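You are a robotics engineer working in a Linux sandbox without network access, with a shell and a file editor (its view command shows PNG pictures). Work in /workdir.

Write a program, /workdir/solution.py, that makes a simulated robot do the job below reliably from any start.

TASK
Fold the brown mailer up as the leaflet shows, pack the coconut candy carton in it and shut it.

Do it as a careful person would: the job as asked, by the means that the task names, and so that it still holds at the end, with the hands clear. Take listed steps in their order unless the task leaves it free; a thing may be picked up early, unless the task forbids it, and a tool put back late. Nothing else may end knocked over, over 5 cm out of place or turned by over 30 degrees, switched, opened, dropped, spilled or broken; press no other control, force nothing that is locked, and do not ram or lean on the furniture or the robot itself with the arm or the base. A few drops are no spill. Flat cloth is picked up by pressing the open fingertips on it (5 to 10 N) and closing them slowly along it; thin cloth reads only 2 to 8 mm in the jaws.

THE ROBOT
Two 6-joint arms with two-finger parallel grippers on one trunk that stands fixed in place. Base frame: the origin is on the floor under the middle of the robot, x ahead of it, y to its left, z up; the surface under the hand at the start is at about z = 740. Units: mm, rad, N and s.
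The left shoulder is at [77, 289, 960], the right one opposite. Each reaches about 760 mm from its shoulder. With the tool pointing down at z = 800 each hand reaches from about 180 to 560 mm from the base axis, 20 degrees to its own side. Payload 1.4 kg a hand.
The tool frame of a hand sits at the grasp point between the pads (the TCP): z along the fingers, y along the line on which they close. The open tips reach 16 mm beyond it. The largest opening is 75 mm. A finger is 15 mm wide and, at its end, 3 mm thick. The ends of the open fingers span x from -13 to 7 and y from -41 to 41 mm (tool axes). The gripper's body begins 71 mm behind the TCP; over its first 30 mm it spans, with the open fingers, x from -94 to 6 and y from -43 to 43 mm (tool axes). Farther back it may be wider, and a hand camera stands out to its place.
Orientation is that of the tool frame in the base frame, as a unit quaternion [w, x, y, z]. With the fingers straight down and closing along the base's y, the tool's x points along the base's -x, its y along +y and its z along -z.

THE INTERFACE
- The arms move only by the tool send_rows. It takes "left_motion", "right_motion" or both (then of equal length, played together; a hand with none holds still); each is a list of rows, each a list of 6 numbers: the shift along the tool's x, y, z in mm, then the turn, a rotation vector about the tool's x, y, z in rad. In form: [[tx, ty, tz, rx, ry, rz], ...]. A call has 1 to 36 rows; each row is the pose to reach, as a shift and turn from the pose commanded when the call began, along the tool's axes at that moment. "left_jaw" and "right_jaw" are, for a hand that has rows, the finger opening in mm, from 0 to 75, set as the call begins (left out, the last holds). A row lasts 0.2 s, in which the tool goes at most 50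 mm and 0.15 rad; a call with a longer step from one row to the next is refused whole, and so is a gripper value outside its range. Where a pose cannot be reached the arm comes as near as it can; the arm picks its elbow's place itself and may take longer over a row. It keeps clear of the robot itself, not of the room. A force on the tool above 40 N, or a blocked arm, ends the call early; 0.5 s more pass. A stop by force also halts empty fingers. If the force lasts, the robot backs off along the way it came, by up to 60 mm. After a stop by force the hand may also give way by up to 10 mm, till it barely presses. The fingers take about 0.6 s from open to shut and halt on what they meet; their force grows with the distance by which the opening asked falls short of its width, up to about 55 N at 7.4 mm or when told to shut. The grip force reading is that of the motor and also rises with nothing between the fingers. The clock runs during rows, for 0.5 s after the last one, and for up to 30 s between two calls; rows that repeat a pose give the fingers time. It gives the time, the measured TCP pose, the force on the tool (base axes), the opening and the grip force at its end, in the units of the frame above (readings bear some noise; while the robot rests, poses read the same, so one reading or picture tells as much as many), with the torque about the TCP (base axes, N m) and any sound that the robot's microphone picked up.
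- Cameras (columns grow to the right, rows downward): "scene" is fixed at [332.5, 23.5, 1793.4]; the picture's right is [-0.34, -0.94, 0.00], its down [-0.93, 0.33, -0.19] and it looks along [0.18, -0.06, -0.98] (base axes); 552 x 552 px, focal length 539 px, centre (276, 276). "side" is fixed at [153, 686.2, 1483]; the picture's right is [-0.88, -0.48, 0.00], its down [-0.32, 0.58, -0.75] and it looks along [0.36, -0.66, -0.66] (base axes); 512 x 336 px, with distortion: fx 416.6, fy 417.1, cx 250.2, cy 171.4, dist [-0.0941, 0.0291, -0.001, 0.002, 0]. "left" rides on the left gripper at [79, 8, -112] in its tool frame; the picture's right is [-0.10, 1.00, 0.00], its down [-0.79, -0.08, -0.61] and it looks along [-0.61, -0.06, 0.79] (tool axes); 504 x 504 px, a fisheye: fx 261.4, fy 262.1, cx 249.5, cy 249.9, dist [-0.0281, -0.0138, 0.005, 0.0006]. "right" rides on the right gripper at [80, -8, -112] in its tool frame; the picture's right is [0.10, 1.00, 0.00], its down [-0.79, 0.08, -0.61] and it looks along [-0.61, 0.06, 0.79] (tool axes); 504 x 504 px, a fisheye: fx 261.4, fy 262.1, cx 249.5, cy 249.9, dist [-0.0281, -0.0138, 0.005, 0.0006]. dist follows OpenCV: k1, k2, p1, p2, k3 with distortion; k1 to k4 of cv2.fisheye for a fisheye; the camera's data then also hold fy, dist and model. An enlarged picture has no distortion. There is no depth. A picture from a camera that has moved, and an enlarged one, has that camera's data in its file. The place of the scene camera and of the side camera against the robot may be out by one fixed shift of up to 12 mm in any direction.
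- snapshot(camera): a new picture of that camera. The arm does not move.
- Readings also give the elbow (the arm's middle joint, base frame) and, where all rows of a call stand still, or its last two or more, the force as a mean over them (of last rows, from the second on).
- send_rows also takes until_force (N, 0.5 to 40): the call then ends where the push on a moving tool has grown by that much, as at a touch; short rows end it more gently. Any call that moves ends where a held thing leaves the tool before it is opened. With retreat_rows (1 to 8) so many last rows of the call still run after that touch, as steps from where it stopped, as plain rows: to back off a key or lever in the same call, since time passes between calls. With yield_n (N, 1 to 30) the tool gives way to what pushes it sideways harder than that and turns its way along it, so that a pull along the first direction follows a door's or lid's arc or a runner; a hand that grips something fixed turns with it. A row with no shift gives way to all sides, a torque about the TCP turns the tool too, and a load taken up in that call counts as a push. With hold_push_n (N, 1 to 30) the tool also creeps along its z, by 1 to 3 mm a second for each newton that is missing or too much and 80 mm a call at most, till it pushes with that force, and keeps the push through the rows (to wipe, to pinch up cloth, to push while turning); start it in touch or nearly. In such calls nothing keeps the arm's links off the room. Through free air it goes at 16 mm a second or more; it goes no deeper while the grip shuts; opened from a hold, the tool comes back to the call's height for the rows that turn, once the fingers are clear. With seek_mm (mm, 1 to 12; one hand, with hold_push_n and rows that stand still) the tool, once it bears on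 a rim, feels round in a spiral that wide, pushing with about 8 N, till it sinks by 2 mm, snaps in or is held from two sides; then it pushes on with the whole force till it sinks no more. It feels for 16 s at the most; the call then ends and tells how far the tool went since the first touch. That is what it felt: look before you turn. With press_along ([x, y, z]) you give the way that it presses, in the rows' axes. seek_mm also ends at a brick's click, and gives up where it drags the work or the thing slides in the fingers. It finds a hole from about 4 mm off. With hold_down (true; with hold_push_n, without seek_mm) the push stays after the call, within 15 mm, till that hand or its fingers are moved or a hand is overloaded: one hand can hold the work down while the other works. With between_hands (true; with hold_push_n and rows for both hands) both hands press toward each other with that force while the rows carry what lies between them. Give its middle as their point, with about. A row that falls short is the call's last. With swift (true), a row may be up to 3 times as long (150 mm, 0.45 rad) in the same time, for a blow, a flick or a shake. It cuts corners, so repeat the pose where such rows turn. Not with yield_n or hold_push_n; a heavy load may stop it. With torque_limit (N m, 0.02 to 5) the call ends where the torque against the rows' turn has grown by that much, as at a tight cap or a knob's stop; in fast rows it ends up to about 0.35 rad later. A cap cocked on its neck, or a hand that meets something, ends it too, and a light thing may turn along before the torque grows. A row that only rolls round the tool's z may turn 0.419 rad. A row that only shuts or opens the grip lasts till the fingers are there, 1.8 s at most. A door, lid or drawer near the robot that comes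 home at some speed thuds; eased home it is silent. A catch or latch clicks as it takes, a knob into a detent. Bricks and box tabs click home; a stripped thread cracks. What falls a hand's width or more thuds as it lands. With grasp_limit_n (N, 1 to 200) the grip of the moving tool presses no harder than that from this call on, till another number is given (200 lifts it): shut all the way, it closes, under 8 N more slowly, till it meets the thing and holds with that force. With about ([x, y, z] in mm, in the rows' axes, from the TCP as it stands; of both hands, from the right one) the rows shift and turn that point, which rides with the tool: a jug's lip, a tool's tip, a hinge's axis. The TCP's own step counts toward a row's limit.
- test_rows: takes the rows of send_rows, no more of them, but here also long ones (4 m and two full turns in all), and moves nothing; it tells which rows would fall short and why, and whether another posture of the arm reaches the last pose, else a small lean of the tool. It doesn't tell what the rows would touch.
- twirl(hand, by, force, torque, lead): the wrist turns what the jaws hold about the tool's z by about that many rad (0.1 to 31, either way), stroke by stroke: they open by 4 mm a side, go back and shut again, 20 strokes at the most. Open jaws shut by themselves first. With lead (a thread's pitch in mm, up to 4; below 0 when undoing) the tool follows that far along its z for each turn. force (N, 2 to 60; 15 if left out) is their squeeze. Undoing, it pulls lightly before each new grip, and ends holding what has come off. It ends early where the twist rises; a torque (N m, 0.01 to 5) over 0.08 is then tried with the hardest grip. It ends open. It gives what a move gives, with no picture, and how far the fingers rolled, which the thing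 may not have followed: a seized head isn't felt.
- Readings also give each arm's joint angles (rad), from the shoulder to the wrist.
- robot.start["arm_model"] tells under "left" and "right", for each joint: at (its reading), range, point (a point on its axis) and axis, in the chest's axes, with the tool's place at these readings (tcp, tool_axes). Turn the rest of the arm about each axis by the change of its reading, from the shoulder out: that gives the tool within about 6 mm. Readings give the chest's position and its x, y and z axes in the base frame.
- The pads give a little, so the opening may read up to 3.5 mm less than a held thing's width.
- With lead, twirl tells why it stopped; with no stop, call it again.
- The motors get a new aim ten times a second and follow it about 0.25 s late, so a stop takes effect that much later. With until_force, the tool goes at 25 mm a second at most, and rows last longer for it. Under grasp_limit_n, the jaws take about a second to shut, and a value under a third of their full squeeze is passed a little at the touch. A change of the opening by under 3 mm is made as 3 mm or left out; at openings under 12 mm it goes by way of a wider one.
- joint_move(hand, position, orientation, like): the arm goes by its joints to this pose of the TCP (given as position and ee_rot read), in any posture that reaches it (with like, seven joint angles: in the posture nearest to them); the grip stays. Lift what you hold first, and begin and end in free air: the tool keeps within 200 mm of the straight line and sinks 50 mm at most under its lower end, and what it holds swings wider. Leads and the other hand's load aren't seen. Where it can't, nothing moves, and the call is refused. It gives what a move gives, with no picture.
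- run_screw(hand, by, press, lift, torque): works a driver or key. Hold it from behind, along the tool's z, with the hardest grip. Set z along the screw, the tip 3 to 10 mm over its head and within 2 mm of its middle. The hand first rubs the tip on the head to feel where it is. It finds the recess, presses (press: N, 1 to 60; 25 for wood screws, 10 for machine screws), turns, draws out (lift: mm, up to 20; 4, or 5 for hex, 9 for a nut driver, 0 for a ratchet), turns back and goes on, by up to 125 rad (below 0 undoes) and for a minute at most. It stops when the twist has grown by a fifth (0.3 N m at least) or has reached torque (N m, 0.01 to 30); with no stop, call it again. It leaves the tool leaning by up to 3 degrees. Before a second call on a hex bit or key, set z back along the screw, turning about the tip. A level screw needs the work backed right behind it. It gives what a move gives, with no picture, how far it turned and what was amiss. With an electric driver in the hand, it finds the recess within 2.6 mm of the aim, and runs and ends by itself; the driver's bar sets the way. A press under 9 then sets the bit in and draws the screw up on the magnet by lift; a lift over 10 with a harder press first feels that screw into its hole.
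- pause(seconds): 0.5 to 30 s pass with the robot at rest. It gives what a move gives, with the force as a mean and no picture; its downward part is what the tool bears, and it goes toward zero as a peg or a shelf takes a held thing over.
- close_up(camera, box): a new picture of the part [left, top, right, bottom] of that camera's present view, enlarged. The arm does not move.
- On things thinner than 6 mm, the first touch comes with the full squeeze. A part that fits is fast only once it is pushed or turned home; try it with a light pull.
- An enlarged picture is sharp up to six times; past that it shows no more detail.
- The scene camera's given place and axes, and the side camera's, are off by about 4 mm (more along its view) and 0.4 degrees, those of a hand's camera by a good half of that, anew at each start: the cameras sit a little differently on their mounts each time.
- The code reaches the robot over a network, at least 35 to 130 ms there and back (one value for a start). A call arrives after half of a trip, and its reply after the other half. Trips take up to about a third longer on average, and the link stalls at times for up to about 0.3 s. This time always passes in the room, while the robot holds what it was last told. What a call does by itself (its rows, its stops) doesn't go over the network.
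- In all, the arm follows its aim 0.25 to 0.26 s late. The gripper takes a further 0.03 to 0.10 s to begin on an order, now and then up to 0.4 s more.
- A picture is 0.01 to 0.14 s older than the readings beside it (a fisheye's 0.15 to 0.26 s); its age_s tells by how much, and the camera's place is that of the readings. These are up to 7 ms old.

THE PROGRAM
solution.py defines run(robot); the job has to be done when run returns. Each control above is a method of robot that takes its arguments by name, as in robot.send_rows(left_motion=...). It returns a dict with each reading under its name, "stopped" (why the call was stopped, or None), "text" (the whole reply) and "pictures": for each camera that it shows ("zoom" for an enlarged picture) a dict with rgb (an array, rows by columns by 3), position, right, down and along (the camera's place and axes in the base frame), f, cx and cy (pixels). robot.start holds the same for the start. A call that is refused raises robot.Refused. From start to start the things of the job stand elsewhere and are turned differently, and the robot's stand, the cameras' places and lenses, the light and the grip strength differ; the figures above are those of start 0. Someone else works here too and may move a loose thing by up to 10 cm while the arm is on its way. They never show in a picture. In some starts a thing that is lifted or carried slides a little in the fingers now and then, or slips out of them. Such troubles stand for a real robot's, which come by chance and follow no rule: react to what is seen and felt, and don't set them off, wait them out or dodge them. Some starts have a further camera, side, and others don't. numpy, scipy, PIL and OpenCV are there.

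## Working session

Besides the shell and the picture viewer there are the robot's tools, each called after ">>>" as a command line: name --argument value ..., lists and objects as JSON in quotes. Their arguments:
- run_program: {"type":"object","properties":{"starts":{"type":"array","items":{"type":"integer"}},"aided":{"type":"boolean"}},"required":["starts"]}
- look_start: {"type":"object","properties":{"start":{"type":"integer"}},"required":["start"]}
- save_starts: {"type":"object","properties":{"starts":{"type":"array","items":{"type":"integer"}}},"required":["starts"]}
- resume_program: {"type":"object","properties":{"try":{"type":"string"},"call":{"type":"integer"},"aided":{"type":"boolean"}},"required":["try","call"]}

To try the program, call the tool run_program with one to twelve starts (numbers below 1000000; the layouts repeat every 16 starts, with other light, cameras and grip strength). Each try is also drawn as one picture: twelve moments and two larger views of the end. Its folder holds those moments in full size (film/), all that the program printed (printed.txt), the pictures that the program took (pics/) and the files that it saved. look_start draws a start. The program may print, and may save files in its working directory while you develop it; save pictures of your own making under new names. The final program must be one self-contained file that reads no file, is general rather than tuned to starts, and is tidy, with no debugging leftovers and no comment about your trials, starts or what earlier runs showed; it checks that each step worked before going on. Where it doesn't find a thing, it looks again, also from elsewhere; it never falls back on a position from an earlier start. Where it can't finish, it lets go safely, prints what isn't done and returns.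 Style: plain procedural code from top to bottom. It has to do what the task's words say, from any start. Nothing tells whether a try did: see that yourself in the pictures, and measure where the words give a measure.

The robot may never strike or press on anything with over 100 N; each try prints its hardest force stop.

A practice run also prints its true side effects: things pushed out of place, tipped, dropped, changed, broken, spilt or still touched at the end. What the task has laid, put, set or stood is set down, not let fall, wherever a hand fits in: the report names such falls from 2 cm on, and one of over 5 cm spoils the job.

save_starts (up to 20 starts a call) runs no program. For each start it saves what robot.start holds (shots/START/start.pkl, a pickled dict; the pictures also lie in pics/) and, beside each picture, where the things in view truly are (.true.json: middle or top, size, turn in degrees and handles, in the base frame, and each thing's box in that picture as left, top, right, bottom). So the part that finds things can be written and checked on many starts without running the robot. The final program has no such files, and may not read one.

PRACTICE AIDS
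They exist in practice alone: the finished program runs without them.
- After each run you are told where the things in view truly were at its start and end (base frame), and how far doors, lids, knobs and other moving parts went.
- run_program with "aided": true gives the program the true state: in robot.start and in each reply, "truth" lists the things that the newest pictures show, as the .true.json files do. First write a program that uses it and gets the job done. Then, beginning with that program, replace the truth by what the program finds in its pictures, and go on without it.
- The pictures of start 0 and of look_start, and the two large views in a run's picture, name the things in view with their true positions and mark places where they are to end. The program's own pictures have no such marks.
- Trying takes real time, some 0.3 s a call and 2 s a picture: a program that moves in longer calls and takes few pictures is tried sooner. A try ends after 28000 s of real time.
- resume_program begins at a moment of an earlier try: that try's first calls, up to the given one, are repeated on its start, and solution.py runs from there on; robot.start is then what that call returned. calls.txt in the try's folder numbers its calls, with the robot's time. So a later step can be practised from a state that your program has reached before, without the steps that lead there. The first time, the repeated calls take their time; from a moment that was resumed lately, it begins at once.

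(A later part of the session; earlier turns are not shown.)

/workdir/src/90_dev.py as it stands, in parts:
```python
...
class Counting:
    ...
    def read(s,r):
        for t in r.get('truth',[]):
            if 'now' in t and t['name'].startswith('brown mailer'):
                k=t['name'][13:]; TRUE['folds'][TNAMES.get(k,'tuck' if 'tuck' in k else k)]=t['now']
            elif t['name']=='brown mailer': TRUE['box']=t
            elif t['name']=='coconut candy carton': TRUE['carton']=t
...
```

View /workdir/v/a.png

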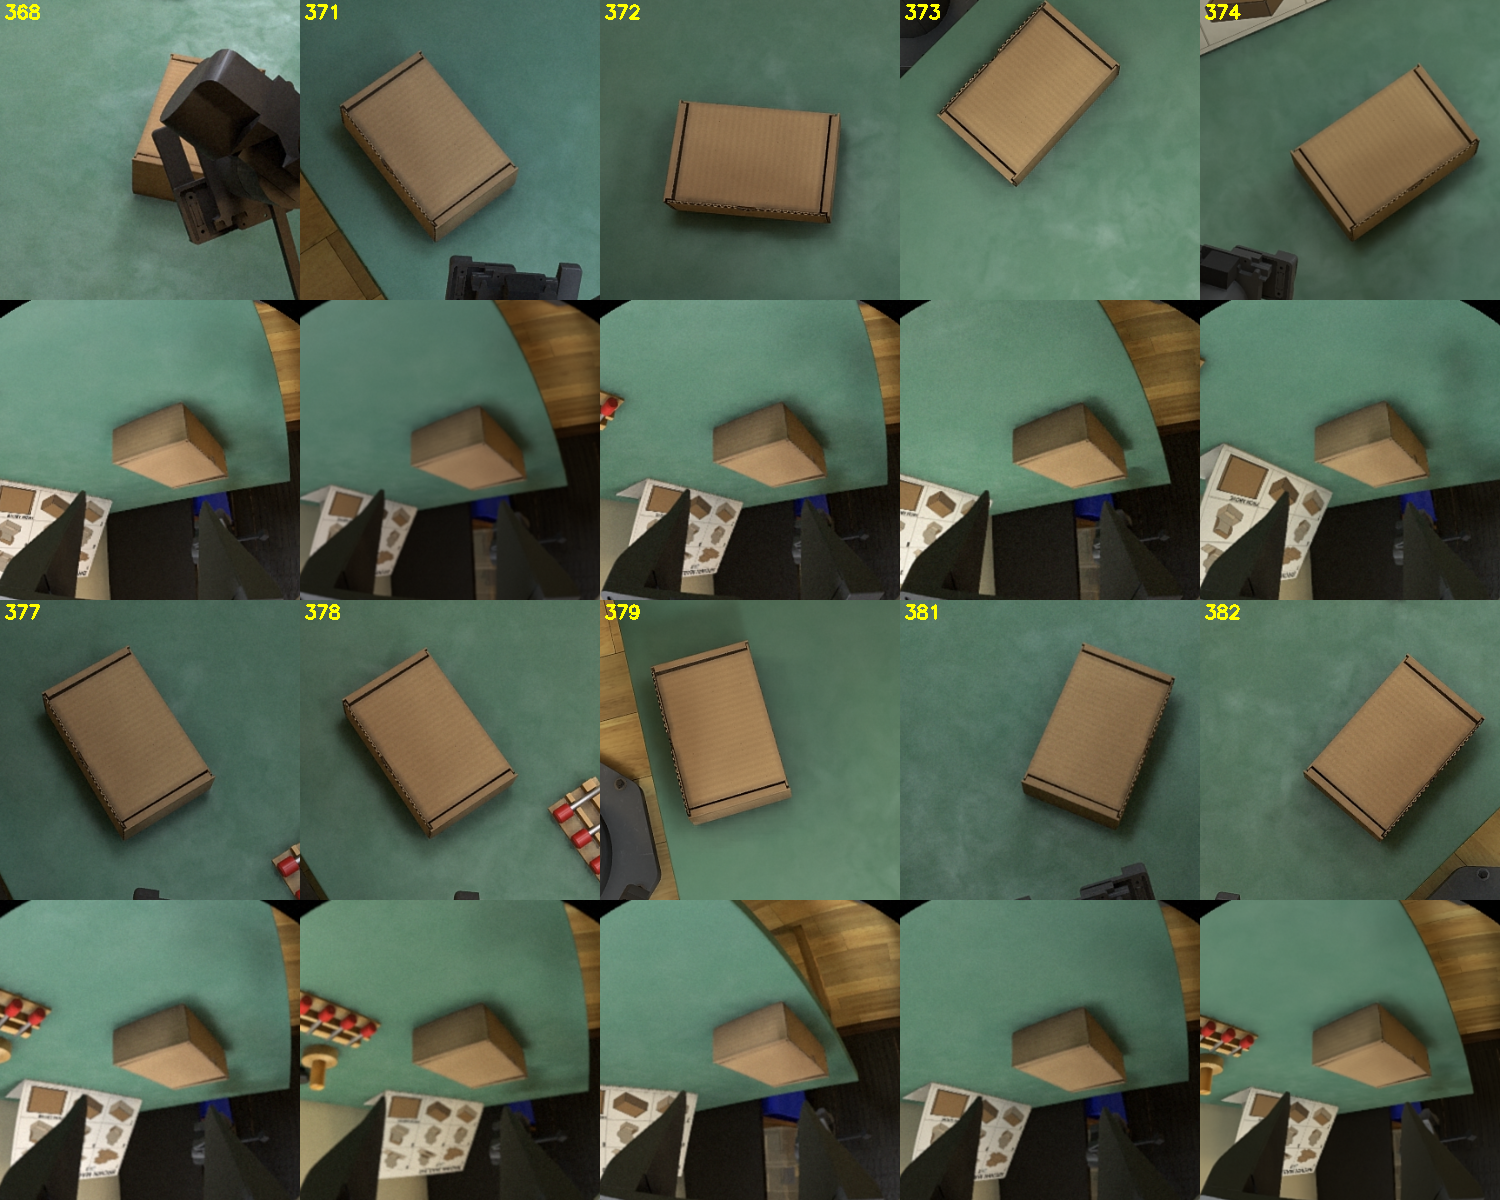

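```bash
cd /workdir && cmp solution.py final_078.py && echo same && python -c "import ast;ast.parse(open('solution.py').read());print('parses')" && wc -l solution.py && grep -nE "open\(|pickle|truth|imwrite|\.save\(|np\.load" solution.py | head; grep -nE "^import|^from" solution.py; ls -d runs/078* 
```

```text
same
parses
2002 solution.py
9:import re
11:import cv2
12:import numpy as np
13:from scipy import ndimage
14:from scipy.optimize import least_squares
15:from scipy.spatial.transform import Rotation
runs/078_start368
runs/078_start371
runs/078_start372
runs/078_start373
runs/078_start374
runs/078_start377
runs/078_start378
runs/078_start379
runs/078_start381
runs/078_start382
```

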